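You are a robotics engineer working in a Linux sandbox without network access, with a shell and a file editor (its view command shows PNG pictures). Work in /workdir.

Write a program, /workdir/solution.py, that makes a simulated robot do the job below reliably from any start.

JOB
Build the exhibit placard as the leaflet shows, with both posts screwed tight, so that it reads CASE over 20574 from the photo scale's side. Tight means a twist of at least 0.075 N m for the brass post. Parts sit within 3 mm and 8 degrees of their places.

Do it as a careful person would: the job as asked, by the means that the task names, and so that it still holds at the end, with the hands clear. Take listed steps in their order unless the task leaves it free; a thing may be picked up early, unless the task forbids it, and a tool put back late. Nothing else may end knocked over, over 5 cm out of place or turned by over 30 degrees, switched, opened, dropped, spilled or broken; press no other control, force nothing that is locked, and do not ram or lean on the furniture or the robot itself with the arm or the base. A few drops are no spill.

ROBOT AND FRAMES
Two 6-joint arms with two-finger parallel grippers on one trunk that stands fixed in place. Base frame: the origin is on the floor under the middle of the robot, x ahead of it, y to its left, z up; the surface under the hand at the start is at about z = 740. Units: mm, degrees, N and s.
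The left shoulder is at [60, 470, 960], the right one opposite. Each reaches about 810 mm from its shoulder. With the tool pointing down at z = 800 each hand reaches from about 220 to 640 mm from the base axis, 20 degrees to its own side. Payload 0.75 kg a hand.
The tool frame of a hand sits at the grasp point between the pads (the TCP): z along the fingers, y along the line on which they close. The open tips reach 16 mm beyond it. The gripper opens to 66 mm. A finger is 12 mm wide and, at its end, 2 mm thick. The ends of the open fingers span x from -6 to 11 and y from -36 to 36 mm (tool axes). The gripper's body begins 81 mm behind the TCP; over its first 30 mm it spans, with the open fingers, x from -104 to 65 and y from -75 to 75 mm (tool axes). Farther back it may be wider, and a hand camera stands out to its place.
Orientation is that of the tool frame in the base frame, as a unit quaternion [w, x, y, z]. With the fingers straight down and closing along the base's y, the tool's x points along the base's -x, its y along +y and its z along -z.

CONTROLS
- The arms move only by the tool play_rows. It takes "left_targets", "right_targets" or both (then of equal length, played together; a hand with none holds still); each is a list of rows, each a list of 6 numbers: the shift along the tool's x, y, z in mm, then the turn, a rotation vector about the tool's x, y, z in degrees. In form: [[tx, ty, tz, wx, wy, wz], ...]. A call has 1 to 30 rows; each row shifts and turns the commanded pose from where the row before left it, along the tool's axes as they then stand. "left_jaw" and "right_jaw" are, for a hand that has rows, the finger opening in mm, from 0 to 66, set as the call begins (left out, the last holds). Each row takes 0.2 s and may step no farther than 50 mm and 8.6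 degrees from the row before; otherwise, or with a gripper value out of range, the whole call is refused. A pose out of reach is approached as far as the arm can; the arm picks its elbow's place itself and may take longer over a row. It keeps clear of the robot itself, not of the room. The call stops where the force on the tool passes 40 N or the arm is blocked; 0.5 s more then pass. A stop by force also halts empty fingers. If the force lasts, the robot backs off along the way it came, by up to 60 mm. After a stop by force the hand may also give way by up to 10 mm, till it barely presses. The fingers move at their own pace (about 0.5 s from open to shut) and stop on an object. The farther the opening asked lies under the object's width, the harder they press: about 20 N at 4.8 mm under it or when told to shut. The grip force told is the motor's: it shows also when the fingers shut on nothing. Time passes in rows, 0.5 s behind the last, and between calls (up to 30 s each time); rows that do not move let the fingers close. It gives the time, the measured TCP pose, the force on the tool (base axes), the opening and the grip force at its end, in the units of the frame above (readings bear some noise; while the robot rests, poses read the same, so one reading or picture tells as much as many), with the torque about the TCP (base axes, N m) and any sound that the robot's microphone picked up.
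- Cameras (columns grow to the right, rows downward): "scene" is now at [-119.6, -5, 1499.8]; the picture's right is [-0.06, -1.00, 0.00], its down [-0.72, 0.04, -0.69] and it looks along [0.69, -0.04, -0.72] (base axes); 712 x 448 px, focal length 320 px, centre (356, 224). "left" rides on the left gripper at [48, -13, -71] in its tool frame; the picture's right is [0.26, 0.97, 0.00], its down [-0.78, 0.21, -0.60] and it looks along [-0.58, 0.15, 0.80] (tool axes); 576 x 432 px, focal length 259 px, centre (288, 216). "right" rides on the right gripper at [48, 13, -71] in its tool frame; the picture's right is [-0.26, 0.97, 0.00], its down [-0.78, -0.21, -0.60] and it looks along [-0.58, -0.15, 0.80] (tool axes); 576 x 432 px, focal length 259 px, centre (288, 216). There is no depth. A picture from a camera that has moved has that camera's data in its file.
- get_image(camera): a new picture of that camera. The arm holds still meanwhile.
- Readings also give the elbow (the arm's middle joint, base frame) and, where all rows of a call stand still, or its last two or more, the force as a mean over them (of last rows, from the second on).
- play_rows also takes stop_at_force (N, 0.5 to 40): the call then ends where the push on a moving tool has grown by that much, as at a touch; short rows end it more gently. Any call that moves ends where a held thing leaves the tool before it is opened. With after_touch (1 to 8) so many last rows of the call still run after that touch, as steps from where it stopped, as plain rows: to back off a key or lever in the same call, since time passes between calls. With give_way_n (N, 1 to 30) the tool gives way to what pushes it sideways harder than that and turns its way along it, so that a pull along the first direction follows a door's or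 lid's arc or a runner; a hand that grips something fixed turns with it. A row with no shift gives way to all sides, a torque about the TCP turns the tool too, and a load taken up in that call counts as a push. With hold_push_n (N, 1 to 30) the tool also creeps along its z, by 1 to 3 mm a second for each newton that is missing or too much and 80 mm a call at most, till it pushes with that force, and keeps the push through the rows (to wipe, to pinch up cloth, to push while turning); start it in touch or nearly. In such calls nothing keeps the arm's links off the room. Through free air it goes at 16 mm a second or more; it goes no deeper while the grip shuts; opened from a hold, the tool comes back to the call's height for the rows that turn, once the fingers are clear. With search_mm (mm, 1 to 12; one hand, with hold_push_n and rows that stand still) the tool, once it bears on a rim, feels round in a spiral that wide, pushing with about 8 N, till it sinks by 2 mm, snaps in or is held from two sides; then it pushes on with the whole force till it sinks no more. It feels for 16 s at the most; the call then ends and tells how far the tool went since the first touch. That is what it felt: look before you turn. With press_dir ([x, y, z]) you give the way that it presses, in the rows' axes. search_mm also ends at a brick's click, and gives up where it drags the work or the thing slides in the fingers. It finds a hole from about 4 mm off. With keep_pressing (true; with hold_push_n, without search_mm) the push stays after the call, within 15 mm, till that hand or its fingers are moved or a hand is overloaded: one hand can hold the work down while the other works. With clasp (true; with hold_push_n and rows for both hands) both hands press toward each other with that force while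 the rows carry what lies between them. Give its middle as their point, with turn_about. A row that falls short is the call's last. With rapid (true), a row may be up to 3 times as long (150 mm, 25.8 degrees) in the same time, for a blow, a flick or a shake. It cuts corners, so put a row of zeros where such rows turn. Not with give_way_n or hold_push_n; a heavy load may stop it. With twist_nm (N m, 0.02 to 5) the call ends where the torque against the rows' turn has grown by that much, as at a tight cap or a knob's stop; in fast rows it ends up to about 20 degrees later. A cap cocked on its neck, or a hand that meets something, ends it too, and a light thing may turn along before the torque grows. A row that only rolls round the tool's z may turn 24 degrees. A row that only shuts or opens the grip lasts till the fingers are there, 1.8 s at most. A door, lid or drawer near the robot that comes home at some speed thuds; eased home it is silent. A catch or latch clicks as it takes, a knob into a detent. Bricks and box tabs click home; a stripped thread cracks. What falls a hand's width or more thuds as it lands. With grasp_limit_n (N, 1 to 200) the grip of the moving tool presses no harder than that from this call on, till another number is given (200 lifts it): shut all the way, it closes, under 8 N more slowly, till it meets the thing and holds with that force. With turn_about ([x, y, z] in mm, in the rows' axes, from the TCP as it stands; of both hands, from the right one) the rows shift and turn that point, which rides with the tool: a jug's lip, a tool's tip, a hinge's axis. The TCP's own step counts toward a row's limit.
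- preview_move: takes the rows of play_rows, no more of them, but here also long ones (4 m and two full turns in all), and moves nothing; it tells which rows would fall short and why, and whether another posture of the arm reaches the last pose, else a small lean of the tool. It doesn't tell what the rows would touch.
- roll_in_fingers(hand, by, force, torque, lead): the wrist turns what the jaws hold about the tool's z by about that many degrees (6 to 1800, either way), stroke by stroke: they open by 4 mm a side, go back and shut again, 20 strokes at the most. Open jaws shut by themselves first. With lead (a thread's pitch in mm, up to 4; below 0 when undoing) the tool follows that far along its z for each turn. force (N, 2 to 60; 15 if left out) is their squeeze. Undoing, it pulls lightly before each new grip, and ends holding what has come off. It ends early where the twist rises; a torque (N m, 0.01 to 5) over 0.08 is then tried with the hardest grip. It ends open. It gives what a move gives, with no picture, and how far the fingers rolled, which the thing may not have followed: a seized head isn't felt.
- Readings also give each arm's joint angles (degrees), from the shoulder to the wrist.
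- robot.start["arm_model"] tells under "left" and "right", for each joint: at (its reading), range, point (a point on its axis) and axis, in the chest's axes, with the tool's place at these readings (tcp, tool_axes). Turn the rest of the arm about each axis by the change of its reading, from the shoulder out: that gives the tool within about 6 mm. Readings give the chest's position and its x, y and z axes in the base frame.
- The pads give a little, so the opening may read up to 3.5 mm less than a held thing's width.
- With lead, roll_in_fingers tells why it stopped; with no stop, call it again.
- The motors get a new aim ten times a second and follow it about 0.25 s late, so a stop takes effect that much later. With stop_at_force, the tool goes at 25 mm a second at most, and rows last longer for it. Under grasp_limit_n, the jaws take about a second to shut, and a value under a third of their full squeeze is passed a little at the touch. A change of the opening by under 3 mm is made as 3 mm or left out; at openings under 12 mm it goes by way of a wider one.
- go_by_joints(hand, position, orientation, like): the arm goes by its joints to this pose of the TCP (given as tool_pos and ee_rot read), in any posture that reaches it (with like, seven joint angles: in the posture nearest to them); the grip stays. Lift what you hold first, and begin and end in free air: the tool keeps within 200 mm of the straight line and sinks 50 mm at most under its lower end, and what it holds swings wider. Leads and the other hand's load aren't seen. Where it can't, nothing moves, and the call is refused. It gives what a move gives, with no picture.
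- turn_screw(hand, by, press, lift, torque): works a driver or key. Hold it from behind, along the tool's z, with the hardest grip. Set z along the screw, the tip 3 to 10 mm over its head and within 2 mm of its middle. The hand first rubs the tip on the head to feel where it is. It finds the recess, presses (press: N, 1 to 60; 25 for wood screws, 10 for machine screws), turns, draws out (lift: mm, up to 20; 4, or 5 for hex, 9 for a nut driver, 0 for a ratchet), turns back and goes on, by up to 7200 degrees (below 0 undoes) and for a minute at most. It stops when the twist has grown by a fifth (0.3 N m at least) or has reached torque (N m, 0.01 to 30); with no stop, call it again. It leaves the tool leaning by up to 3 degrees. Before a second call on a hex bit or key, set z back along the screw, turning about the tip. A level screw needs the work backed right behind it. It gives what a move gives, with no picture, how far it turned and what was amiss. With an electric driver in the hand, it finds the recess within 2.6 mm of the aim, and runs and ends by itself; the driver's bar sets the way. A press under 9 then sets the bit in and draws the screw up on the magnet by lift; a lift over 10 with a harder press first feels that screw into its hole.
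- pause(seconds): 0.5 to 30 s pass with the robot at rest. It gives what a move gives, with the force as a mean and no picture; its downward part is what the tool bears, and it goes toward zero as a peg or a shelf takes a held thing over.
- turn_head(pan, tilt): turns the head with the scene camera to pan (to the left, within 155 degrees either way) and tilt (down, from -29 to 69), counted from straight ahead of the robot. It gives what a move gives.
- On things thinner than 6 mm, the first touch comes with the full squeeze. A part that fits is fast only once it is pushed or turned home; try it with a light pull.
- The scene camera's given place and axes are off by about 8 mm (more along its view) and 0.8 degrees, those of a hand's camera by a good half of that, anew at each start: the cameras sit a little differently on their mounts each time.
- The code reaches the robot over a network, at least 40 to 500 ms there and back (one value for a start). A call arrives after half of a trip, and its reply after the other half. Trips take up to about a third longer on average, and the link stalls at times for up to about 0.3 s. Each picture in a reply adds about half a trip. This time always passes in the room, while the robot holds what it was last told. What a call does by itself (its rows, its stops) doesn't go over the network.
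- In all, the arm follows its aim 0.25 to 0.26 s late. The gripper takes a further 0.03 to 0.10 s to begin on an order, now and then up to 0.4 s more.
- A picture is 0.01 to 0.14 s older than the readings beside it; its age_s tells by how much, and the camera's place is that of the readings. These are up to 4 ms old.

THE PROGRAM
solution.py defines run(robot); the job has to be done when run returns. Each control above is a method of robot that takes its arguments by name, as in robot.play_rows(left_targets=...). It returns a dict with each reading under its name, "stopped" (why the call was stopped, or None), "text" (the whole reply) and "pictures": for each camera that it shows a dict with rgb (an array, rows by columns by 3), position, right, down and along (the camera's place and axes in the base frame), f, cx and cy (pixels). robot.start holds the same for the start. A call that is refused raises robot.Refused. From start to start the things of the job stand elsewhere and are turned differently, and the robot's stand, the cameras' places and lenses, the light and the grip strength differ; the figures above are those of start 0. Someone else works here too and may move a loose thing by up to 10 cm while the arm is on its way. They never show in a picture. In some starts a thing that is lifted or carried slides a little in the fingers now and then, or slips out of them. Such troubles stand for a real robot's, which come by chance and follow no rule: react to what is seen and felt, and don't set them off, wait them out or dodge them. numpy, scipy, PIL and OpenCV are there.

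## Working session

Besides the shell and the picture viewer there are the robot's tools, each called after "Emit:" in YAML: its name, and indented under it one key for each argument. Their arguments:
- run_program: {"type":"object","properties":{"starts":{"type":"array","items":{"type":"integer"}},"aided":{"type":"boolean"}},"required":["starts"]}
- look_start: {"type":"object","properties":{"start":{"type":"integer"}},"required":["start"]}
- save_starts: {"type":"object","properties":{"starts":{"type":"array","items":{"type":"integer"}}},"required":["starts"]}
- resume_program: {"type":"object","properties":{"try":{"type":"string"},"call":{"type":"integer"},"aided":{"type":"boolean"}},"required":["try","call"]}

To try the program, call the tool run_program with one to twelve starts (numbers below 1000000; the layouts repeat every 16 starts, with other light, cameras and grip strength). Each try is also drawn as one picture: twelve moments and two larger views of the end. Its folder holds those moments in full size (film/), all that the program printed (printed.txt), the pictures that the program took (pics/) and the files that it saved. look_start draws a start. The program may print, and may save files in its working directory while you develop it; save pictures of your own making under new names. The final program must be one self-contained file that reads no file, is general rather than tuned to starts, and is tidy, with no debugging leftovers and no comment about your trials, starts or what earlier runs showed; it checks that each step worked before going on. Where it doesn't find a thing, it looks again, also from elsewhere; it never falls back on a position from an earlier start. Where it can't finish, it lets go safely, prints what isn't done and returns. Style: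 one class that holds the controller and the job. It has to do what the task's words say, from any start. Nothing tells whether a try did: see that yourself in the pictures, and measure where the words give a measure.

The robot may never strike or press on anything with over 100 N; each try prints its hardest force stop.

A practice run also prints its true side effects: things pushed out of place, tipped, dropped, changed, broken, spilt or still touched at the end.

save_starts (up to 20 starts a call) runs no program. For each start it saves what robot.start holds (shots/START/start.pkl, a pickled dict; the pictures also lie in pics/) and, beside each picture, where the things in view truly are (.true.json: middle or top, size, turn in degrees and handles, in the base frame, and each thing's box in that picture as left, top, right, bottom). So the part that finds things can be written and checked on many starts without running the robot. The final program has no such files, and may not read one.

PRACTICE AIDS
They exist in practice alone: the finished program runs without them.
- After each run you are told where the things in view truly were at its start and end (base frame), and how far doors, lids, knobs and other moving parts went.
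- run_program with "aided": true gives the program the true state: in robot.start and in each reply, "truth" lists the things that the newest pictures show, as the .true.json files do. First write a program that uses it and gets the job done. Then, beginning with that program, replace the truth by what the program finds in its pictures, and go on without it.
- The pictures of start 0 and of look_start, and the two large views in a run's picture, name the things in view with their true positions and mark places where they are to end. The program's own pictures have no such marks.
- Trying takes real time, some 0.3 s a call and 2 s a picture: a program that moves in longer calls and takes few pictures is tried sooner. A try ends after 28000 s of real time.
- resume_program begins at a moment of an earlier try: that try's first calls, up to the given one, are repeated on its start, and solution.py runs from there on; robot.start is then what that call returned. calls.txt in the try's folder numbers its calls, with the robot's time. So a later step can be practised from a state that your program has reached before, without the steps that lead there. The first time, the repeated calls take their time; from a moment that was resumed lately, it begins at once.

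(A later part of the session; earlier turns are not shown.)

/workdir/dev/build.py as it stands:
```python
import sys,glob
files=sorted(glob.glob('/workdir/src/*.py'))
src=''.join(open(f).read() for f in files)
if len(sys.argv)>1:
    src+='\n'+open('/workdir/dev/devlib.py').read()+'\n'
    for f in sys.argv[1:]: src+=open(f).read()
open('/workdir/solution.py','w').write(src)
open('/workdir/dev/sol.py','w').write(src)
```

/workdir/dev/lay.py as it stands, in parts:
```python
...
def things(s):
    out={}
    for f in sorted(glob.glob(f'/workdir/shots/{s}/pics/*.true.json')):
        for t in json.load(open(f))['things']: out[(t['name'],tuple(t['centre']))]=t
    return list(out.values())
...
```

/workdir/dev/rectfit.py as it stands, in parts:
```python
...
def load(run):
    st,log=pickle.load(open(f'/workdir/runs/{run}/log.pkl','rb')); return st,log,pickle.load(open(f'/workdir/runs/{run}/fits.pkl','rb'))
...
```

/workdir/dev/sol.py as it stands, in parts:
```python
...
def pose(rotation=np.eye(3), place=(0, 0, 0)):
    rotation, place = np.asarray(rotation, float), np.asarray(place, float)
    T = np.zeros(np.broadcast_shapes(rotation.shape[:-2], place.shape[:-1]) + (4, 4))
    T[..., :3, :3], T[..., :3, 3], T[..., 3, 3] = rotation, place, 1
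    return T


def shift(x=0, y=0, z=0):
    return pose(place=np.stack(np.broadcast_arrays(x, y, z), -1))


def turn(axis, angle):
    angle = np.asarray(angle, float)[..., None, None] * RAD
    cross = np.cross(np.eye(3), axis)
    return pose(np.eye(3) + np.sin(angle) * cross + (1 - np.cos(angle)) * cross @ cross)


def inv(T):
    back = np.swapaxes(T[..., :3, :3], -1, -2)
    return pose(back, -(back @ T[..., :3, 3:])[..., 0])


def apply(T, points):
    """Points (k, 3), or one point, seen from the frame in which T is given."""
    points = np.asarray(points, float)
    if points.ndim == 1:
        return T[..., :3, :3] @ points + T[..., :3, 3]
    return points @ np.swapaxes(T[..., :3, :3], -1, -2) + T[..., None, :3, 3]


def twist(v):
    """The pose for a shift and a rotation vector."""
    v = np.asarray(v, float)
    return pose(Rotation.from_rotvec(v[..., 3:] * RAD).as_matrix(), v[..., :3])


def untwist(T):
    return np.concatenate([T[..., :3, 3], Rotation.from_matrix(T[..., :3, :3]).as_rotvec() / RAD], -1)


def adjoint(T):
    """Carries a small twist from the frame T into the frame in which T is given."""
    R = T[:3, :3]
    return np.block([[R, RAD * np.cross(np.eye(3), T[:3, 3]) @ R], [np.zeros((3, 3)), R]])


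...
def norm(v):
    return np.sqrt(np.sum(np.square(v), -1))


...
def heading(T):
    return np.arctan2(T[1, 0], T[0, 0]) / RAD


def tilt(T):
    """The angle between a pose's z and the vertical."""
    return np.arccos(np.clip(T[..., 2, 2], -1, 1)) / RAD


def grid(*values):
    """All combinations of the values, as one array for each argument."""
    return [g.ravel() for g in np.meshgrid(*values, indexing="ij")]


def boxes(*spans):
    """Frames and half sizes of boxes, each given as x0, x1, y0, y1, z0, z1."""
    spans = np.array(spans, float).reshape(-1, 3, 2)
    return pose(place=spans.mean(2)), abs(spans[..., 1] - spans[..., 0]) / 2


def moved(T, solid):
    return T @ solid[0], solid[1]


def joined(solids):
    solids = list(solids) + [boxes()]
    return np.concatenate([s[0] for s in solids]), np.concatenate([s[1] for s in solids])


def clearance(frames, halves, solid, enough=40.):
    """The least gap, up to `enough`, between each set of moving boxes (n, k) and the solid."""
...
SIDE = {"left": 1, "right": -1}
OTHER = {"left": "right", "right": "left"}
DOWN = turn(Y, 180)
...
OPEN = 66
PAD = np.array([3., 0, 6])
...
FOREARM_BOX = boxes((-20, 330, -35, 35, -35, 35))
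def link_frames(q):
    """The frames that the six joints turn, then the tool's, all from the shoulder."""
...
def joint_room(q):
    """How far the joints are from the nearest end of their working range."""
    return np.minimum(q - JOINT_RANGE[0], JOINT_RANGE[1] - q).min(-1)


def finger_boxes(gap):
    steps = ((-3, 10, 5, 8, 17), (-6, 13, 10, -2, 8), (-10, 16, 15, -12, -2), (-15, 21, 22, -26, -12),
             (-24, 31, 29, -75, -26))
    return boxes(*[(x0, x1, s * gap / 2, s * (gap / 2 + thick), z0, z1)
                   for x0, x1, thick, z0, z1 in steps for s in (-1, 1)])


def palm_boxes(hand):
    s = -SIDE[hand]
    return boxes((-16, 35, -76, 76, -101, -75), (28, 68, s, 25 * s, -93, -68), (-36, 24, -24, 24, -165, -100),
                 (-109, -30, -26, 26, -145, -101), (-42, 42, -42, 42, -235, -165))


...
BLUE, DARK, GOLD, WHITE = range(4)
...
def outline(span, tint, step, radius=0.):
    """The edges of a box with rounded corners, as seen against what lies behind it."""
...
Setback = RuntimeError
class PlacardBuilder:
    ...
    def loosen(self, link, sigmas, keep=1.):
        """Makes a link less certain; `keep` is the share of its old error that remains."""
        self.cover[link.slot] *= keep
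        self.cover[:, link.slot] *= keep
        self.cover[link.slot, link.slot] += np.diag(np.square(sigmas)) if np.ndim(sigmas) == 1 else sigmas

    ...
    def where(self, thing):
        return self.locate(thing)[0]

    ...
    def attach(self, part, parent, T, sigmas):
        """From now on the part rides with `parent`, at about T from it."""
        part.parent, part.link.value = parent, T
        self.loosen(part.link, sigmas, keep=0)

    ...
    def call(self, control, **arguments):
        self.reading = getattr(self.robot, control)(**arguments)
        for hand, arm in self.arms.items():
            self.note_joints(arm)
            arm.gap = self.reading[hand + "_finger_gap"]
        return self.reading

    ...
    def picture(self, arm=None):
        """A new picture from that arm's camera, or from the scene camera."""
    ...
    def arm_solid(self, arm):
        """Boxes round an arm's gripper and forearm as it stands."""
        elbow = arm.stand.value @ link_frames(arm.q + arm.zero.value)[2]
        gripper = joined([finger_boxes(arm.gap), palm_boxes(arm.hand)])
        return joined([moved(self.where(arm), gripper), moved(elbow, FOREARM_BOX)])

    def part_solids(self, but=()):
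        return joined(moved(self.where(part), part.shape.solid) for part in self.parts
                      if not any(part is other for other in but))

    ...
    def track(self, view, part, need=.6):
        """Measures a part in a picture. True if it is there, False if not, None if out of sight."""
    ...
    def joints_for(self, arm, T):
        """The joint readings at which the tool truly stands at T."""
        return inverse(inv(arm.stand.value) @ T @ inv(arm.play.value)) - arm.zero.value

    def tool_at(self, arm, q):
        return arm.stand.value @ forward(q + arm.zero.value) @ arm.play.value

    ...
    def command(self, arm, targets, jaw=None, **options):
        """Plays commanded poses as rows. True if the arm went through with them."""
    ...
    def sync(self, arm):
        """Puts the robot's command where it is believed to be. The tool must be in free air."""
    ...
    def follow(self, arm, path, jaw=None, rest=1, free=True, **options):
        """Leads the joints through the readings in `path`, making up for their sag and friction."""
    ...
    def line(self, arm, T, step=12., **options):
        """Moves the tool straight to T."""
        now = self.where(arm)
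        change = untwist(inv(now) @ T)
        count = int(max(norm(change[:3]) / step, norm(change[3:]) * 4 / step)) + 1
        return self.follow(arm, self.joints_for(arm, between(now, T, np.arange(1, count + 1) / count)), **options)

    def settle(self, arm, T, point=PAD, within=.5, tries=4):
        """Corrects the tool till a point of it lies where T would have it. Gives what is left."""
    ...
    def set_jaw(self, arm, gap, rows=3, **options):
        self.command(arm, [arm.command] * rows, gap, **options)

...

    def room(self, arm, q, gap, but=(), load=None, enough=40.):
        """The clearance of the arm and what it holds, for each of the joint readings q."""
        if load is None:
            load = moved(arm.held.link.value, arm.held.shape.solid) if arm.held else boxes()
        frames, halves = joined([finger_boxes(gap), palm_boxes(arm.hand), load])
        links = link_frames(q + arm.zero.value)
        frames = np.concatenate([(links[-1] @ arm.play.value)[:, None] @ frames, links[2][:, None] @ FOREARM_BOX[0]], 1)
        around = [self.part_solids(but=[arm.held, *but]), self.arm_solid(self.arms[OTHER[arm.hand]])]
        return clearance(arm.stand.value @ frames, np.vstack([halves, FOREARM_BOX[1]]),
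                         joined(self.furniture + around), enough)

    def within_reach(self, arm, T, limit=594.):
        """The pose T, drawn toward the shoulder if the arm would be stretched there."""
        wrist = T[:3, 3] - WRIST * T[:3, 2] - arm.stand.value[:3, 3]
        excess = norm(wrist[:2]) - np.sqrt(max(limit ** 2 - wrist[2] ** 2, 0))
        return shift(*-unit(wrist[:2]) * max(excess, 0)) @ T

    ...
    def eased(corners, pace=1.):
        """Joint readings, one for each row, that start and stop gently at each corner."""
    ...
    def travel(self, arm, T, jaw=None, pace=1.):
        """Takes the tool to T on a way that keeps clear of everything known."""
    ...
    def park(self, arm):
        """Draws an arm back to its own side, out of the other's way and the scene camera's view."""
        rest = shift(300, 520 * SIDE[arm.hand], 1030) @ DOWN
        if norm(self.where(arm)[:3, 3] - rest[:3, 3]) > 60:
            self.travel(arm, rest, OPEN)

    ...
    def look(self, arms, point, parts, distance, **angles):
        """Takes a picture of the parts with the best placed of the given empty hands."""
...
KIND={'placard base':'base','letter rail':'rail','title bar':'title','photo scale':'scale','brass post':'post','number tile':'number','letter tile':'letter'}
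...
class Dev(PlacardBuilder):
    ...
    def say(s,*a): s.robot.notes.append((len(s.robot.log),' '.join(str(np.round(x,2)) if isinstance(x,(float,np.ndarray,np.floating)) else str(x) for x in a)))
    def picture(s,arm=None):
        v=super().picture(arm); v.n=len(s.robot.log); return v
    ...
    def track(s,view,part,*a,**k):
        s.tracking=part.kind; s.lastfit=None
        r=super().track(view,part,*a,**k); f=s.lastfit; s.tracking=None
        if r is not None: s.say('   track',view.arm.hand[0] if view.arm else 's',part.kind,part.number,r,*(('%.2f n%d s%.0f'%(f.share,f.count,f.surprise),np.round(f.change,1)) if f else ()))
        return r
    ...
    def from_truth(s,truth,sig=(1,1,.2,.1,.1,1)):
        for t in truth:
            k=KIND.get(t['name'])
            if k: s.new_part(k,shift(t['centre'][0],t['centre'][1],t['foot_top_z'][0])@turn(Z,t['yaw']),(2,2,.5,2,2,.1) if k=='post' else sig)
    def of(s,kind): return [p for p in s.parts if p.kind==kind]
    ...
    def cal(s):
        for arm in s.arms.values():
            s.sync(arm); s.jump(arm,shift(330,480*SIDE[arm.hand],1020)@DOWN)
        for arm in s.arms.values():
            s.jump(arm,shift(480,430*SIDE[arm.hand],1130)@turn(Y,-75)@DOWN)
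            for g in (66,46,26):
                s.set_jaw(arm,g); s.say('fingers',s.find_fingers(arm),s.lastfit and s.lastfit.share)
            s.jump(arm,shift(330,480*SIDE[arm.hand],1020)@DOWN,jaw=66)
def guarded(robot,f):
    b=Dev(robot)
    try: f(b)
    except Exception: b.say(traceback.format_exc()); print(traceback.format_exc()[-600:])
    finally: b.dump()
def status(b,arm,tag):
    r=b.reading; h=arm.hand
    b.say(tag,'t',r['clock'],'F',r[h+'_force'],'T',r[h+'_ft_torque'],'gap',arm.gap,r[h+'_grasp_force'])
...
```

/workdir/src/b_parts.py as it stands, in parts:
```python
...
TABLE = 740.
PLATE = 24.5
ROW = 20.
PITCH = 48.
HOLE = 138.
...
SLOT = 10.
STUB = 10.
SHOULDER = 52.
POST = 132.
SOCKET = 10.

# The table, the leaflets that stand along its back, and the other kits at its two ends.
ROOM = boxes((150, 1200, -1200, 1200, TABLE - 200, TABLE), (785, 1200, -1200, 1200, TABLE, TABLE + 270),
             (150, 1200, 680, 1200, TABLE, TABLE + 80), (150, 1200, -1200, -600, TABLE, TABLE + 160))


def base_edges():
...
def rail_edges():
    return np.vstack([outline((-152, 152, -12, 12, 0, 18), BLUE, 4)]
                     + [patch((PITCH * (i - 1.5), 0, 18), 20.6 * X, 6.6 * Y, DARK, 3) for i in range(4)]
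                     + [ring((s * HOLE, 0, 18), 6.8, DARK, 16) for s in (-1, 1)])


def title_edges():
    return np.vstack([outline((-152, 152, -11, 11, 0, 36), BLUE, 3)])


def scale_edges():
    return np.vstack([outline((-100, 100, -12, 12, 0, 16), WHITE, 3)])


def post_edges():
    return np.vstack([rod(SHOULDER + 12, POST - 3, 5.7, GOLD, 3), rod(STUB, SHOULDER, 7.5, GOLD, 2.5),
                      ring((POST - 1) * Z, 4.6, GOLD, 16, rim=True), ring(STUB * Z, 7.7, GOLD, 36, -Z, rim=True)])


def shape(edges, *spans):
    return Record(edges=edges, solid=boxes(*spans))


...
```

```bash
cd /workdir && python3 - <<'E'
import re
s=open('src/b_parts.py').read()
i=s.index('def shape(edges')
s=s[:i]+'''def grips(width, along, height, spins, leans, cost=0., back=0.):
    """Tool poses, in a part's frame, that have the pads on it. A negative lean puts the camera low."""
    x, spin, lean = grid(along, spins, leans)
    poses = shift(x, 0, height) @ turn(Z, spin) @ turn(Y, lean) @ DOWN @ shift(*-PAD - back * Z)
    return Record(width=width, poses=poses, costs=cost + abs(x) / 25 + np.maximum(lean, 0) / 60)


def shape(edges, spans, holds, spins=(0, 180)):
    """What is known of a kind of part. `spins` are the turns that leave it the same."""
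    return Record(edges=edges, solid=boxes(*spans), grips=holds, spins=turn(Z, spins))


def bar_shape(edges, length, width, height, pad):
    holds = [grips(width, (-22, 0, 22), pad, (0, 180), range(-35, 36, 7))]
    return shape(edges, [(-length / 2, length / 2, -width / 2, width / 2, 0, height)], holds)


def tile_shape(tint):
    span = (-20, 20, -6, 6, 0, 50)
    holds = [grips(12, [0], 38, (0, 180), range(-50, 51, 10)),
             grips(40, [0], 38, (90, 270), range(-45, 46, 15), cost=1, back=7)]
    return shape(outline(span, tint, 2, 1.5), [span], holds, [0])


SHAPES = {
    "base": shape(base_edges(), [(-160, 160, -55, 55, 0, PLATE)], []),
    "rail": bar_shape(rail_edges(), 304, 24, 18, 15),
    "title": bar_shape(title_edges(), 304, 22, 36, 25),
    "scale": bar_shape(scale_edges(), 200, 24, 16, 17),
    "post": shape(post_edges(), [(-6, 6, -6, 6, 0, POST), (-8, 8, -8, 8, STUB, SHOULDER)],
                  [grips(16, [0], 45, [0], (-30, -40, -50))], range(0, 360, 15)),
    "number": tile_shape(WHITE),
    "letter": tile_shape(GOLD),
}
PASSING_GRIPS = grips(12, [0], POST - 14, [0], (-50, -60))


'''
s=s.replace('PLATE = 24.5','PLATE = 24.')
open('src/b_parts.py','w').write(s)

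s=open('src/f_travel.py').read()
a=s.index('    def room('); b=s.index('    def within_reach')
s=s[:a]+'''    def obstacles(self, arms, but=None):
        """The room, the given arms and all parts but one, as boxes."""
        return joined(self.furniture + [self.part_solids(but=[but])] + [self.arm_solid(arm) for arm in arms])

    def room(self, arm, q, gap, solid=None, enough=40.):
        """The arm's clearance for each of the joint readings q: from the solid, or loaded from all."""
        own = [finger_boxes(gap), palm_boxes(arm.hand)]
        if solid is None:
            solid = self.obstacles([self.other(arm)], but=arm.held)
            own += [moved(arm.held.link.value, arm.held.shape.solid)] if arm.held else []
        frames, halves = joined(own)
        links = link_frames(q + arm.zero.value)
        frames = np.concatenate([(links[-1] @ arm.play.value)[:, None] @ frames, links[2][:, None] @ FOREARM_BOX[0]], 1)
        return clearance(arm.stand.value @ frames, np.vstack([halves, FOREARM_BOX[1]]), solid, enough)

    def other(self, arm):
        return self.arms[OTHER[arm.hand]]

'''+s[b:]
open('src/f_travel.py','w').write(s)
E
cat > src/g_plan.py <<'E'
    # ------------------------------------------------------------ choosing grips

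    def pose_costs(self, arm, tools, gap, solid):
        """How awkward each tool pose is; infinite where it is out of reach or has no room."""
        q = self.joints_for(arm, tools)
        costs = 2 * np.maximum(1 - joint_room(q) / 12, 0) ** 2 + (tilt(tools @ DOWN) / 45) ** 2
        fit = (joint_room(q) > 0) & (tilt(tools @ DOWN) < 66)
        free = self.room(arm, q[fit], gap, solid, enough=10.)
        costs[fit] += np.where(free > 1, 2 * (1 - free / 10) ** 2, np.inf)
        return np.where(fit, costs, np.inf)

    def slack(self, part):
        """Poses at which a part may be gripped, as the jaws will square it up, with costs and extra openings."""
        T = self.where(part)
        if part.kind == "post":
            spins = np.arange(0, 360, 15)
            return T @ turn(Z, spins), 0 * spins, 0 * spins
        if part.kind in TILES:
            angles = np.array([0, -13, 13, -26, 26])
            turned = shift(*T[:3, 3]) @ turn(Z, angles) @ pose(T[:3, :3])
            return turned, (angles / 16) ** 2, abs(angles) * .6
        angles, pad = np.array([0, -6, 6, -12, 12]), apply(part.shape.grips[0].poses[0], PAD)[2]
        return T @ shift(z=pad) @ turn(X, angles) @ shift(z=-pad), (angles / 7) ** 2, abs(angles) * .3

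    def holds(self, part, families, goals, rise):
        """Every arm's every grip on a part, with the best way to take it and the best goal for it."""
        starts, start_costs, extra = self.slack(part)
        takers = [arm for arm in self.arms.values() if arm is not part.parent]
        around = self.obstacles([], but=part)
        at_start = self.obstacles([arm for arm in self.arms.values() if arm is part.parent], but=part)
        found = []
        for arm, family in itertools.product(takers, families):
            take = np.array([self.pose_costs(arm, start @ family.poses, min(family.width + SPREAD + more, OPEN), at_start)
                             for start, more in zip(starts, extra)]) + start_costs[:, None] + family.costs
            give = np.maximum(*[self.pose_costs(arm, shift(z=up) @ goals[:, None] @ family.poses,
                                                family.width + RELEASE, around) for up in (0, rise)]) + family.costs
            for i, grip in enumerate(family.poses):
                first = take[:, i].argmin()
                found.append(Record(arm=arm, grip=grip, width=family.width, take=take[first, i], give=give[:, i].min(),
                                    opening=min(family.width + SPREAD + extra[first], OPEN), station=None,
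                                    approach=inv(self.where(part)) @ starts[first] @ grip, goal=give[:, i].argmin()))
        return found

    def stations(self, part):
        """Poses in which a part could stand on a free piece of the table for a moment."""
        draw, count = self.rng.uniform, 3000
        poses = shift(draw(235, 600, count), draw(-420, 520, count), TABLE) @ turn(Z, draw(-180, 180, count))
        frames, halves = part.shape.solid
        free = clearance(poses[:, None] @ frames, halves, joined(self.furniture[1:] + [self.part_solids(but=[part])]))
        foot = apply(poses, np.outer(np.linspace(-1, 1, 9), halves[0, 0] * X))
        return poses[(free > 22) & self.bare(foot).all(1)][:400]

    def plan(self, part, goals, rise):
        """The hold for a part's next move: to one of the goals, or else to a station on the way there."""
        holds = self.holds(part, part.shape.grips, goals, rise)
        best = min(holds, key=lambda hold: hold.take + hold.give)
        least = best.take + best.give
        if part.kind == "post":
            return best if np.isfinite(least) else self.plan_passing(part, goals)
        if least < RELAY + 1:
            return best
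        stations, around = self.stations(part), self.obstacles([], but=part)
        firsts, seconds = (sorted(holds, key=key)[:12] for key in (lambda hold: hold.take, lambda hold: hold.give))
        onward = np.min([hold.give + self.pose_costs(hold.arm, stations @ hold.grip, hold.width + SPREAD, around)
                         for hold in seconds], 0).clip(0, 50)
        for hold in firsts if len(stations) else []:
            costs = RELAY + hold.take + onward + self.pose_costs(hold.arm, stations @ hold.grip,
                                                                 hold.width + RELEASE, around)
            if costs.min() < least:
                best, least = Record(**{**vars(hold), "station": stations[costs.argmin()]}), costs.min()
        if not np.isfinite(least):
            raise Setback("no grip on the %s can be reached" % part.kind)
        return best

    def plan_passing(self, post, goals):
        """A hold on a post's top, and the place in the air where the other hand can take it over."""
        hold = min(self.holds(post, [PASSING_GRIPS], goals, 0), key=lambda hold: hold.take)
        if not np.isfinite(hold.take) or post.parent in self.arms.values():
            raise Setback("no grip on the post can be reached")
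        hold.station = shift(330, 0, TABLE + 130) @ turn(Z, -70 * SIDE[hold.arm.hand])
        return hold

E
cat > src/h_handle.py <<'E'
    # ------------------------------------------------------------ handling

    def sight(self, arm, part):
        """Measures a part that the hand is about to take."""
        if self.track(self.picture(arm), part, .45) is False:
            raise Setback("the %s is not where it was" % part.kind)

    def in_hand(self, arm, sigmas):
        """The covariance of a held part for errors given in the tool's axes, about the pads."""
        carry = adjoint(inv(arm.held.link.value) @ shift(*PAD))
        return carry @ np.diag(np.square(sigmas)) @ carry.T

    def check_hold(self, arm, *others, slid=.3):
        """Measures how a part sits in the fingers, and with the same picture the other parts."""
        part = arm.held
        if arm.gap < arm.width - 5:
            raise Setback("the %s has slipped out" % part.kind)
        view = self.picture(arm)
        for other in others:
            self.track(view, other, .5)
        for size in (slid, 3, 8):
            self.loosen(part.link, self.in_hand(arm, size * np.array([1, .1, 1, .1, 1.3, .1])))
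            if self.track(view, part, .5) is not False:
                return

    def pick(self, part, hold):
        arm, giver = hold.arm, part.parent if hasattr(part.parent, "hand") else None
        if not giver:
            self.park(self.other(arm))
        self.travel(arm, self.where(part) @ hold.approach @ shift(z=-65), hold.opening)
        self.sight(arm, part)
        self.line(arm, self.where(part) @ hold.approach @ shift(z=-24))
        self.sight(arm, part)
        self.line(arm, self.where(part) @ hold.approach, step=8)
        self.settle(arm, self.where(part) @ hold.approach, within=1.2, tries=2)
        error = untwist(shift(*-PAD) @ inv(self.where(arm)) @ self.where(part) @ hold.approach @ shift(*PAD))
        squared = norm(untwist(inv(hold.grip) @ hold.approach)[3:]) * (part.kind != "post")
        self.set_jaw(arm, 0, 5)
        if abs(arm.gap - hold.width + 1) > 4:
            raise Setback("the grip on the %s failed" % part.kind)
        arm.held, arm.width = part, hold.width
        self.attach(part, arm, shift(*PAD) @ twist(error * [1, 0, 1, 0, 1, 0]) @ shift(*-PAD) @ inv(hold.grip), [0] * 6)
        self.loosen(part.link, self.in_hand(arm, np.array([1, .2, .8, .5, 1, .4]) + squared * np.array([.1, 0, .05, .3, .1, .05])))
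        if giver:
            self.let_go(giver)
        else:
            lift = shift(z=45 if part.kind == "post" else 28) @ self.where(arm)
            self.line(arm, self.within_reach(arm, lift, 600), step=6)
        self.check_hold(arm)

    def let_go(self, arm, parent=None):
        """Opens the jaws a little and draws them back. What they held is left with `parent`."""
        part, arm.held = arm.held, None
        if part.parent is arm:
            self.attach(part, parent, inv(self.where(parent)) @ self.where(part), [1, 1, 1, 1.5, 1.5, 1.5])
        arm.way = np.zeros(6)
        self.follow(arm, [arm.q], free=False)
        self.set_jaw(arm, arm.width + RELEASE, 4)
        self.line(arm, self.within_reach(arm, self.where(arm) @ shift(z=-50), 600), step=8)

    def over(self, arm, seat, height, aim=(0, 0)):
        """The tool pose that has the held part at a height over its seat."""
        return self.where(seat.parent) @ shift(*aim, height) @ seat.T @ inv(arm.held.link.value)

    def offset(self, part, seat):
        """How far a part is from its seat, in the axes of what carries that."""
        error = inv(self.where(seat.parent)) @ self.where(part)
        return untwist(pose(error[:3, :3] @ seat.T[:3, :3].T, error[:3, 3] - seat.T[:3, 3]))

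    def set_down(self, arm, T):
        """Stands the held part on the table."""
        seat = Record(parent=None, T=T)
        self.travel(arm, self.over(arm, seat, 20))
        self.check_hold(arm)
        self.line(arm, self.over(arm, seat, 6))
        self.line(arm, self.over(arm, seat, -3), step=3, free=False)
        part = arm.held
        self.let_go(arm)
        now = self.where(part)
        self.attach(part, None, shift(*now[:2, 3], TABLE) @ turn(Z, heading(now)), [2, 2, .2, .1, .1, 3])

    def fetch(self, part, seat):
        """Gets a part into a hand that can bring it to its seat, and turns the seat to suit."""
        for _ in range(4):
            goals = self.where(seat.parent) @ seat.T @ part.shape.spins
            hold = self.plan(part, goals, seat.depth + 12)
            self.pick(part, hold)
            if hold.station is None:
                seat.T = seat.T @ part.shape.spins[hold.goal]
                return hold.arm
            if part.kind == "post":
                self.travel(hold.arm, hold.station @ inv(part.link.value))
                self.check_hold(hold.arm)
            else:
                self.set_down(hold.arm, hold.station)
        raise Setback("the %s can't be brought within reach" % part.kind)

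    def bare(self, points):
        return (points[..., 0] > 245) & (points[..., 0] < 610)

E
python3 - <<'E'
s=open('/workdir/src/b_parts.py').read()
s=s.replace("SOCKET = 10.\n","SOCKET = 10.\nTILES = (\"number\", \"letter\")\nSPREAD = 20\nRELEASE = 12\nRELAY = 3\n")
open('/workdir/src/b_parts.py','w').write(s)
E
cat > dev/offplan.py <<'E'
# plans every step of every layout without the robot
import sys,pickle,time; sys.path.insert(0,'/workdir/dev')
from sol import *
from lay import things
class Fake:
    Refused=Exception
    def __init__(s,st): s.start=st
def seats(base,rail):
    S=lambda p,x,y,z,d:Record(parent=p,T=shift(x,y,z),depth=d)
    return S
for n in map(int,sys.argv[1:]) if len(sys.argv)>1 else range(16):
    b=Dev(Fake(pickle.load(open(f'/workdir/shots/{n}/start.pkl','rb')))); T=things(n); b.from_truth(T); t0=time.process_time()
    blocks(b,T)
    base=b.of('base')[0]; rail=b.of('rail')[0]; out=[]
    S=lambda p,x,y,z,d:Record(parent=p,T=shift(x,y,z),depth=d)
    posts=sorted(b.of('post'),key=lambda p:-b.where(p)[1,3]); rng=np.random.default_rng(n)
    jobs=[(p,S(base,s*HOLE,ROW,PLATE-4,4)) for p,s in zip(posts,(-1,1))]
    jobs+=[(p,S(base,PITCH*(i-2),ROW,PLATE-SLOT,SLOT)) for p,i in zip(b.of('number'),rng.permutation(5))]
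    jobs+=[(rail,S(base,0,ROW,PLATE+42,80))]
    jobs+=[(p,S(rail,PITCH*(i-1.5),0,8,SLOT)) for p,i in zip(b.of('letter'),rng.permutation(4))]
    jobs+=[(b.of('title')[0],S(base,0,ROW,PLATE+112,10))]
    for part,seat in jobs:
        txt=part.kind[0]+':'
        for k in range(4):
            try: h=b.plan(part,b.where(seat.parent)@seat.T@part.shape.spins,seat.depth+12)
            except Setback as e: txt+='FAIL'; break
            lean=np.degrees(np.arccos(-h.grip[2,2]))*(1 if h.grip[2,0]>0 else -1)
            txt+='%s%d/%+.0f/%.0f'%(h.arm.hand[0].upper(),h.width,lean,norm(untwist(inv(h.grip)@h.approach)[3:])*(part.kind!='post'))
            if h.station is None: txt+='(%.1f,%.1f)'%(h.take,h.give); break
            txt+='(%.1f)>'%h.take
            if part.kind=='post':
                q=b.joints_for(h.arm,h.station@h.grip); h.arm.q=q; b.attach(part,h.arm,inv(h.grip),[1]*6); h.arm.gap=12
                if joint_room(q)<5: txt+='!!'
            else: b.attach(part,None,h.station,[1]*6); txt+='%d,%d>'%tuple(h.station[:2,3])
        b.attach(part,seat.parent,seat.T@shift(z=-6*(part.kind=='post')),[1]*6); out.append(txt)
    print(n,' '.join(out),'cpu %.0f'%(time.process_time()-t0))
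E
cat >> dev/devlib.py <<'E'
def blocks(b,T):
    for t in T:
        if t['name'] in('tile block','post block'):
            x,y,z=t['size']; b.furniture.append(moved(shift(*t['centre'][:2],TABLE)@turn(Z,t['yaw']),boxes((-x/2,x/2,-y/2,y/2,0,z))))
E
python3 dev/build.py dev/none.py && python3 dev/offplan.py
```

```text
0 p:R16/-40/0(0.8,1.9) p:R16/-30/0(0.4,0.4) n:L12/-30/13(1.5,0.6) n:L12/-0/0(0.0)>261,51>R12/-0/0(0.0,0.0) n:L12/-40/0(0.8,2.1) n:L12/-0/0(0.0,0.0) n:L12/-10/0(0.1,1.4) r:R24/-14/0(1.2,0.1) l:L12/-10/0(0.0,0.0) l:L12/-50/0(1.2,1.8) l:L12/-30/13(1.2)>300,2>R12/-10/0(0.0,0.2) l:L12/-20/0(0.4)>391,483>L12/-20/0(0.2,0.5) t:R22/-35/6(2.5,0.6) cpu 1
1 p:R12/-50/0(1.2)>L16/-40/0(0.8,0.8) p:R16/-30/0(0.4,0.4) n:L12/-40/0(0.9,1.3) n:L12/-10/0(0.0,0.0) n:L12/-0/0(0.0,0.0) n:L12/+10/0(0.2,1.6) n:L40/-45/26(6.4)>508,515>L12/-30/0(0.4,0.8) r:L24/-14/0(1.2,0.3) l:L12/-20/0(0.2,0.2) l:L12/-10/0(0.3,0.2) l:L12/-30/0(0.4,0.6) l:L12/-20/0(0.7,0.5) t:FAIL cpu 1
2 p:R12/-50/0(1.2)>L16/-40/0(0.8,0.8) p:R16/-30/0(0.4,0.4) n:L40/-30/0(1.5,1.4) n:L12/-30/0(0.8,0.5) n:L12/-10/0(0.0,0.5) n:L12/-0/0(0.0,0.0) n:L12/-40/13(2.5)>280,197>L12/-0/0(0.0,0.0) r:L24/-7/0(1.0,0.0) l:L12/-20/0(0.6,0.2) l:L12/-20/0(0.2,0.2) l:L12/-0/0(0.0,0.0) l:L12/-10/0(0.2,0.2) t:R22/-35/0(0.6,2.2) cpu 1
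3 p:R16/-40/0(0.8,1.0) p:R16/-30/0(0.4,0.4) n:L12/-0/0(0.0)>264,-12>R12/-0/0(0.0,0.0) n:L12/-30/0(0.4,0.4) n:R40/-30/0(1.5)>526,-262>R12/-20/0(0.2,0.8) n:L12/-30/0(0.6)>259,-45>R12/-0/0(0.0,0.0) n:L12/-40/0(1.6)>524,405>L12/-0/0(0.0,0.0) r:R24/-14/0(1.2,0.1) l:R12/-10/0(1.5,0.0) l:L40/-30/0(1.4,1.4) l:L12/-0/0(0.0,0.6) l:L12/-10/0(0.0)>328,-40>R12/-0/0(0.0,0.1) t:R22/-35/6(3.4,1.5) cpu 1
4 p:R12/-50/0(1.2)>L16/-40/0(0.8,0.8) p:R16/-30/0(0.4,0.4) n:L40/-30/0(1.4,1.4) n:L12/-0/0(0.0)>269,-27>R12/-50/0(1.2,2.6) n:L12/-0/13(2.5,0.3) n:L12/-10/0(0.0,2.0) n:L12/-0/0(0.0)>412,41>L12/-40/0(0.8,3.7) r:L24/-35/0(1.9,0.7) l:L12/+20/13(2.1,1.3) l:L40/-45/0(2.0,2.4) l:L12/-40/13(2.8,1.2) l:L12/-30/13(1.9,0.6) t:FAIL cpu 1
5 p:R12/-50/0(1.2)>L16/-40/0(0.8,0.8) p:R16/-30/0(1.7,0.4) n:L12/-40/0(1.0,1.0) n:L12/-20/0(0.2,0.3) n:L12/-0/0(0.0,0.0) n:L12/-20/0(0.4)>280,197>L12/-10/0(0.0,0.2) n:L12/-0/0(0.0,0.0) r:L24/-14/0(1.2,0.1) l:L40/+30/0(2.6)>337,454>L12/-0/0(0.0,0.0) l:L12/-30/0(0.4,0.4) l:L12/+10/0(0.2,0.7) l:L12/-0/0(0.7,0.0) t:L22/-35/6(3.4,0.6) cpu 1
6 p:R16/-30/0(0.4,0.6) p:R16/-30/0(0.4,0.4) n:L12/-0/0(0.3)>252,40>R12/-10/0(0.0,0.0) n:L12/-0/0(0.0)>259,103>R12/-10/0(0.1,0.0) n:L12/-0/13(2.5,0.1) n:L12/-0/0(0.0)>251,-2>R12/-0/0(0.0,0.0) n:L12/-10/0(0.0,2.1) r:R24/-7/0(0.9,0.1) l:L12/-50/0(1.2,2.2) l:L12/-40/0(0.8,0.8) l:L12/-30/0(0.6,0.4) l:L40/-30/0(1.4)>322,205>L12/-10/0(0.0,0.1) t:R22/-14/6(1.5,0.1) cpu 1
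7 p:R16/-50/0(1.2,1.9) p:R16/-30/0(0.4,0.4) n:L12/-20/0(0.2,0.6) n:L12/-10/0(0.0,0.5) n:L12/-10/0(0.0)>352,17>R12/-0/0(0.0,0.0) n:L12/-10/0(0.0,1.1) n:L12/-20/0(0.5)>333,-72>R12/-0/0(0.0,0.0) r:R24/-21/0(1.4,0.2) l:L12/-10/0(0.0,0.0) l:L12/-20/0(0.2,0.5) l:L12/-40/0(1.2,2.3) l:L40/-30/26(5.9)>272,-23>R12/-10/0(0.0,0.2) t:FAIL cpu 1
8 p:R12/-50/0(1.2)>L16/-40/0(0.8,0.8) p:R16/-30/0(0.4,0.4) n:L12/-10/0(0.0,0.0) n:L12/-10/0(0.1)>280,197>L12/-0/0(0.0,0.0) n:L12/-0/0(0.3,0.0) n:L12/-0/0(0.0,0.0) n:L12/-20/0(0.2,0.6) r:L24/-0/0(0.7,0.0) l:L12/-20/0(0.2)>337,454>L12/-20/0(0.2,0.2) l:L12/-0/0(0.0,0.0) l:L12/-0/0(0.0,0.0) l:L12/-10/0(0.3,0.2) t:R22/-35/12(6.3,1.5) cpu 1
9 p:R16/-40/0(0.8,1.1) p:R16/-30/0(0.4,0.4) n:L12/-0/0(0.0)>349,-11>R12/-0/0(0.0,0.0) n:L12/-0/0(0.0)>357,-3>R12/-0/0(0.0,0.0) n:L12/-50/0(1.2,2.6) n:L12/-30/0(0.4,1.0) n:L12/-10/0(0.0)>366,-40>R12/-20/0(0.2,1.2) r:R24/-14/0(1.2,0.4) l:L12/-0/0(0.0)>283,-42>R12/-0/0(0.0,0.0) l:L12/-30/0(0.5,0.4) l:L12/-20/0(0.2,0.2) l:L12/-0/0(0.0)>255,23>R12/-10/0(0.0,0.2) t:R22/-35/12(6.6,1.5) cpu 1
10 p:R12/-50/0(1.2)>L16/-40/0(0.8,0.8) p:R16/-30/0(0.4,0.4) n:L12/-20/0(0.2,0.6) n:L12/-10/0(0.0,0.1) n:L12/-0/0(0.2)>317,73>L12/-30/0(0.4,2.3) n:L12/-0/0(0.0,0.0) n:L12/-0/0(0.0,0.0) r:L24/-14/0(1.2,0.1) l:L12/+30/0(0.9,0.9) l:L12/-20/13(1.0,0.2) l:L12/-20/0(0.2,0.2) l:L12/+30/26(5.9)>337,454>L12/-10/0(0.0,0.2) t:R22/-28/12(6.1)>311,78>L22/-14/0(0.1,0.3) cpu 1
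11 p:R16/-50/0(2.3,2.9) p:R16/-30/0(1.7,0.4) n:L12/-0/0(0.0,0.0) n:L12/-40/13(1.8,1.3) n:L12/-30/0(1.5,0.8) n:L12/-30/0(0.4,0.8) n:L12/-0/0(0.3,0.0) r:L24/-14/0(1.2,0.2) l:L12/-40/13(1.9)>268,0>R12/-0/0(0.0,0.0) l:L12/-10/0(0.0,0.0) l:L40/-30/0(1.5)>436,476>L12/-0/0(0.0,0.0) l:L12/-20/0(0.7,0.5) t:L22/-35/6(3.1,0.6) cpu 1
12 p:R16/-40/0(0.8,0.8) p:R16/-30/0(0.4,0.4) n:L12/-10/0(0.0,1.4) n:L12/-40/13(1.5,1.1) n:L12/-0/0(0.0)>268,0>R12/-0/0(0.0,0.0) n:R12/-50/0(1.2,2.6) n:L40/-15/0(1.2)>574,337>L12/-0/0(0.0,0.0) r:R24/+7/0(1.0,0.2) l:L12/-50/0(1.8,1.5) l:L12/-20/0(1.0,0.2) l:L12/-10/0(0.5,0.0) l:L12/+30/0(0.9,1.3) t:R22/-28/6(2.0,0.4) cpu 1
13 p:R16/-40/0(0.8,0.8) p:R16/-30/0(0.4,0.4) n:L12/-0/0(0.0,0.0) n:R12/-10/0(0.0,0.0) n:L12/-20/0(1.0)>268,0>R12/-0/0(0.0,0.0) n:L12/-30/0(0.5)>266,-98>R12/-20/0(0.2,0.5) n:L12/-0/0(0.0)>272,-23>R12/-0/0(0.0,0.0) r:R24/-0/6(3.2,1.1) l:L12/-10/0(0.9,0.0) l:L12/+20/0(0.5,0.9) l:L12/-0/0(0.0)>255,23>R12/-0/0(0.0,0.0) l:L40/-30/0(1.4)>280,41>R12/-0/0(0.0,0.0) t:R22/-35/6(2.5,0.6) cpu 1
14 p:R16/-30/0(0.4,0.4) p:R16/-30/0(0.4,0.4) n:L12/-10/0(0.9)>294,4>R12/-0/0(0.0,0.0) n:L12/-0/13(0.7,0.7) n:L12/-30/13(2.2)>294,9>R12/-0/0(0.0,0.0) n:L40/-0/0(1.0)>284,39>R12/-10/0(0.0,0.0) n:R40/-30/0(1.6)>580,-291>R12/-0/0(0.0,0.0) r:R24/-0/0(0.7,0.0) l:L12/-20/0(0.9,0.2) l:L12/-0/0(0.0)>255,23>R12/-0/0(0.0,0.0) l:L12/-30/0(0.4,0.8) l:L12/-0/0(0.0)>305,-1>R12/-0/0(0.0,0.0) t:R22/-28/6(3.6,1.3) cpu 1
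15 p:R16/-30/0(0.4,0.4) p:R16/-30/0(0.4,0.4) n:L12/+10/0(0.9)>268,0>R12/-0/0(0.0,0.0) n:L12/-50/0(1.2,2.6) n:L12/-0/0(0.0)>263,52>R12/-0/0(0.0,0.0) n:L12/-0/0(0.0)>272,-23>R12/-0/0(0.0,0.0) n:L12/-0/0(0.0)>261,-43>R12/-10/0(0.0,0.2) r:R24/-0/0(0.7,0.0) l:L12/-0/0(0.0)>255,23>R12/-0/0(0.0,0.0) l:L12/+40/0(1.5,1.8) l:L12/-40/0(1.5)>305,-1>R12/-0/0(0.0,0.0) l:L12/-0/0(0.0)>350,16>R12/-0/0(0.0,0.0) t:R22/-28/6(1.7,0.4) cpu 1
```

```bash
cd /workdir && cat > dev/e8.py <<'E'
def tr(b,part):
    T=[t for t in b.robot.log[-1][2].get('truth',[]) if KIND.get(t['name'])==part.kind]
    if T:
        c=apply(b.where(part),part.shape.solid[0][0,:3,3]); t=min(T,key=lambda t:norm(np.array(t['centre'])-c)); b.say('   truth',t['centre'],'yaw',t['yaw'],'tilt',t['tilt'],t['foot_top_z'],'est',c)
def pecks(b,arm,seat,n,sink):
    part=arm.held; off=lambda:b.offset(part,seat)-[0,0,seat.depth,0,0,0]
    b.travel(arm,b.over(arm,seat,seat.depth+30)); b.check_hold(arm,seat.parent); b.say('at30',off())
    aim=np.zeros(2)
    for k in range(n+8):
        b.line(arm,b.over(arm,seat,seat.depth+10,aim)); b.check_hold(arm,seat.parent)
        left=b.settle(arm,b.over(arm,seat,seat.depth+3,aim),part.link.value[:3,3],within=.6); h=off()
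        b.line(arm,b.over(arm,seat,seat.depth-2,aim),step=3,free=False); o1=off()
        b.line(arm,b.over(arm,seat,seat.depth-sink,aim),step=3,free=False); o2=off(); F=b.reading[arm.hand+'_force']
        b.check_hold(arm,seat.parent); o3=off(); tr(b,part)
        b.say('PECK',k,'hover',h[:3],'touch',o1[:3],'push',o2[:3],'seen',o3[:5],'F',F)
        if k>=n and o3[2]<-2: return True
def exp(b):
    b.from_truth(b.robot.start['truth']); blocks(b,b.robot.start['truth']); b.cal()
    base=b.of('base')[0]; L,R=b.arms['left'],b.arms['right']
    def all_(v):
        for p in b.parts:
            if p.kind in('base','post'): b.track(v,p,.5)
    for k,(d,x) in enumerate((((260,320),0),((180,240),90))):
        v=b.look([R],apply(b.where(base),[x,0,20]),[base],d); all_(v)
    post=min(b.of('post'),key=lambda p:norm(b.where(p)[:2,3]-[60,-470]))
    for k in range(2):
        v=b.look([R],apply(b.where(post),[0,0,70]),b.of('post'),(150,200),elevation=(30,55)); all_(v)
    seat=Record(parent=base,T=shift(HOLE,ROW,PLATE-4),depth=4)
    arm=b.fetch(post,seat)
    if not pecks(b,arm,seat,6,5): return
    b.let_go(arm,base); b.loosen(post.link,[0,0,0,3,3,0]); b.track(b.picture(arm),post,.5); tr(b,post); b.say('released',b.offset(post,seat))
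    b.call('pause',seconds=2)
    axis=lambda:shift(*apply(b.where(base),[HOLE,ROW,PLATE]))
    G=lambda j7,up=0:(lambda q:np.r_[q[:5],j7])(b.joints_for(arm,axis()@shift(z=80+up)@DOWN))
    b.travel(arm,b.tool_at(arm,G(-160,70)),50); b.track(b.picture(arm),post,.5); tr(b,post); b.say('above',b.offset(post,seat))
    for k in range(14):
        b.line(arm,b.tool_at(arm,G(-160,5)),jaw=26); b.say('settle',b.settle(arm,b.tool_at(arm,G(-160)),np.zeros(3),within=.8))
        b.set_jaw(arm,0,4); status(b,arm,'grip')
        for j in range(2):
            ok=b.command(arm,[arm.command@turn(Z,160)@shift(z=.4)]); status(b,arm,'half %s j7 %.0f'%(ok,arm.q[5]))
        b.set_jaw(arm,26,3); v=b.picture(arm); tr(b,post); b.loosen(post.link,[.3,.3,.8,1,1,0]); b.track(v,post,.5); b.track(v,base,.5); b.say('stroke',k,b.offset(post,seat))
        b.sync(arm); b.follow(arm,b.eased([arm.q,G(-160,5)],1.5))
    b.line(arm,b.where(arm)@shift(z=-70))
def run(robot): guarded(robot,exp)
E
python3 dev/build.py dev/e8.py
```

```text
(no output)
```

Emit:
run_program:
  starts: [0,12,7]
  aided: true

```text
start 0: the program ran to its end; ended at 181 s after 162 calls; force stops 0; side effects: ep post1 is still touched; picture: runs/014_start0/film.png
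truly, at the start (base frame, mm): placard base middle [445.0, -22.0, 754.0], turned -96.0 degrees; number tile middle [310.0, 300.0, 765.0], turned 176.0 degrees; number tile middle [594.0, 287.0, 765.0], turned -42.0 degrees; number tile middle [314.0, 466.0, 765.0], turned 105.0 degrees; number tile middle [318.0, 374.0, 765.0], turned -73.0 degrees; number tile middle [330.0, 169.0, 765.0], turned -6.0 degrees; letter tile middle [443.0, 495.0, 765.0], turned 0.0 degrees; letter tile middle [634.0, 401.0, 765.0], turned 60.0 degrees; letter tile middle [659.0, 241.0, 765.0], turned 106.0 degrees; letter tile middle [632.0, 195.0, 765.0], turned -178.0 degrees; letter rail middle [303.0, -11.0, 749.0], turned -103.0 degrees; title bar middle [580.0, -52.0, 758.0], turned -94.0 degrees; photo scale middle [366.0, -392.0, 748.0], turned 109.0 degrees; brass post middle [495.0, -272.0, 812.0], turned -105.0 degrees; brass post middle [479.0, -330.0, 812.0], turned -105.0 degrees; tile block middle [450.0, 315.0, 748.0], turned -90.0 degrees
truly, at the end (base frame, mm): placard base middle [445.0, -22.0, 754.0], turned -96.0 degrees; number tile middle [310.0, 300.0, 765.0], turned 176.0 degrees; number tile middle [594.0, 287.0, 765.0], turned -42.0 degrees; number tile middle [314.0, 466.0, 765.0], turned 105.0 degrees; number tile middle [318.0, 374.0, 765.0], turned -73.0 degrees; number tile middle [330.0, 169.0, 765.0], turned -6.0 degrees; letter tile middle [443.0, 495.0, 765.0], turned 0.0 degrees; letter tile middle [634.0, 401.0, 765.0], turned 60.0 degrees; letter tile middle [659.0, 241.0, 765.0], turned 106.0 degrees; letter tile middle [632.0, 195.0, 765.0], turned -178.0 degrees; letter rail middle [303.0, -11.0, 749.0], turned -103.0 degrees; title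 bar middle [580.0, -52.0, 758.0], turned -94.0 degrees; photo scale middle [366.0, -392.0, 748.0], turned 109.0 degrees; brass post middle [495.0, -273.0, 812.0], turned -106.0 degrees; brass post middle [451.0, -163.0, 830.0], turned 115.0 degrees; post block middle [487.0, -302.0, 758.0], turned -106.0 degrees

start 12: the program ran to its end; ended at 634 s after 284 calls; force stops 6, the hardest at 112 N; side effects: none; picture: runs/014_start12/film.png
truly, at the start (base frame, mm): placard base middle [438.0, -40.0, 754.0], turned -89.0 degrees; number tile middle [584.0, 238.0, 765.0], turned -61.0 degrees; number tile middle [432.0, 467.0, 765.0], turned -14.0 degrees; number tile middle [334.0, 225.0, 765.0], turned -41.0 degrees; number tile middle [279.0, 98.0, 765.0], turned -164.0 degrees; number tile middle [327.0, 310.0, 765.0], turned 175.0 degrees; letter tile middle [530.0, 395.0, 765.0], turned -72.0 degrees; letter tile middle [274.0, 285.0, 765.0], turned -80.0 degrees; letter tile middle [327.0, 350.0, 765.0], turned -16.0 degrees; letter tile middle [449.0, 417.0, 765.0], turned -157.0 degrees; letter rail middle [341.0, -33.0, 749.0], turned -89.0 degrees; title bar middle [559.0, -68.0, 758.0], turned -82.0 degrees; photo scale middle [323.0, -327.0, 748.0], turned -65.0 degrees; brass post middle [454.0, -302.0, 812.0], turned -91.0 degrees; brass post middle [453.0, -362.0, 812.0], turned -91.0 degrees; tile block middle [450.0, 265.0, 748.0], turned -90.0 degrees
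truly, at the end (base frame, mm): placard base middle [458.0, -32.0, 754.0], turned -85.0 degrees; number tile middle [584.0, 238.0, 765.0], turned -61.0 degrees; number tile middle [432.0, 467.0, 765.0], turned -14.0 degrees; number tile middle [334.0, 225.0, 765.0], turned -41.0 degrees; number tile middle [279.0, 98.0, 765.0], turned -164.0 degrees; number tile middle [327.0, 310.0, 765.0], turned 175.0 degrees; letter tile middle [530.0, 395.0, 765.0], turned -72.0 degrees; letter tile middle [274.0, 285.0, 765.0], turned -80.0 degrees; letter tile middle [327.0, 350.0, 765.0], turned -16.0 degrees; letter tile middle [449.0, 417.0, 765.0], turned -157.0 degrees; letter rail middle [336.0, -33.0, 749.0], turned -90.0 degrees; title bar middle [559.0, -68.0, 758.0], turned -82.0 degrees; photo scale middle [323.0, -327.0, 748.0], turned -65.0 degrees; brass post middle [454.0, -308.0, 812.0], turned -92.0 degrees; brass post middle [491.0, -167.0, 822.0], turned 97.0 degrees; post block middle [454.0, -333.0, 758.0], turned -92.0 degrees

start 7: the program ran to its end; ended at 75 s after 32 calls; force stops 0; side effects: none; picture: runs/014_start7/film.png
truly, at the start (base frame, mm): placard base middle [448.0, -9.0, 754.0], turned -94.0 degrees; number tile middle [298.0, 254.0, 765.0], turned -172.0 degrees; number tile middle [596.0, 232.0, 765.0], turned 149.0 degrees; number tile middle [629.0, 370.0, 765.0], turned -73.0 degrees; number tile middle [300.0, 351.0, 765.0], turned -132.0 degrees; number tile middle [618.0, 148.0, 765.0], turned 159.0 degrees; letter tile middle [499.0, 416.0, 765.0], turned 36.0 degrees; letter tile middle [572.0, 293.0, 765.0], turned -49.0 degrees; letter tile middle [297.0, 192.0, 765.0], turned 167.0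 degrees; letter tile middle [628.0, 65.0, 765.0], turned 83.0 degrees; letter rail middle [292.0, -18.0, 749.0], turned -99.0 degrees; title bar middle [559.0, -10.0, 758.0], turned -91.0 degrees; photo scale middle [323.0, -325.0, 748.0], turned 120.0 degrees; brass post middle [445.0, -335.0, 812.0], turned -57.0 degrees; brass post middle [478.0, -385.0, 812.0], turned -57.0 degrees; tile block middle [450.0, 265.0, 748.0], turned -90.0 degrees
truly, at the end (base frame, mm): placard base middle [448.0, -9.0, 754.0], turned -94.0 degrees; number tile middle [298.0, 254.0, 765.0], turned -172.0 degrees; number tile middle [596.0, 232.0, 765.0], turned 149.0 degrees; number tile middle [629.0, 370.0, 765.0], turned -73.0 degrees; number tile middle [300.0, 351.0, 765.0], turned -132.0 degrees; number tile middle [618.0, 148.0, 765.0], turned 159.0 degrees; letter tile middle [499.0, 416.0, 765.0], turned 36.0 degrees; letter tile middle [572.0, 293.0, 765.0], turned -49.0 degrees; letter tile middle [297.0, 192.0, 765.0], turned 167.0 degrees; letter tile middle [628.0, 65.0, 765.0], turned 83.0 degrees; letter rail middle [292.0, -18.0, 749.0], turned -99.0 degrees; title bar middle [559.0, -10.0, 758.0], turned -91.0 degrees; photo scale middle [323.0, -325.0, 748.0], turned 120.0 degrees; brass post middle [445.0, -335.0, 812.0], turned -57.0 degrees; brass post middle [478.0, -385.0, 812.0], turned -57.0 degrees; post block middle [463.0, -360.0, 758.0], turned -57.0 degrees
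Traceback (most recent call last):
  File "solution.py", line 1145, in guarded
    try: f(b)
         ~^^^
  File "solution.py", line 1187, in exp
    arm=b.fetch(post,seat)
  File "solution.py", line 1076, in fetch
    self.pick(part, hold)
    ~~~~~~~~~^^^^^^^^^^^^
  File "solution.py", line 1020, in pick
    self.sight(arm, part)
    ~~~~~~~~~~^^^^^^^^^^^
  File "solution.py", line 995, in sight
    raise Setback("the %s is not where it was" % part.kind)
RuntimeError: the post is not where it was
```

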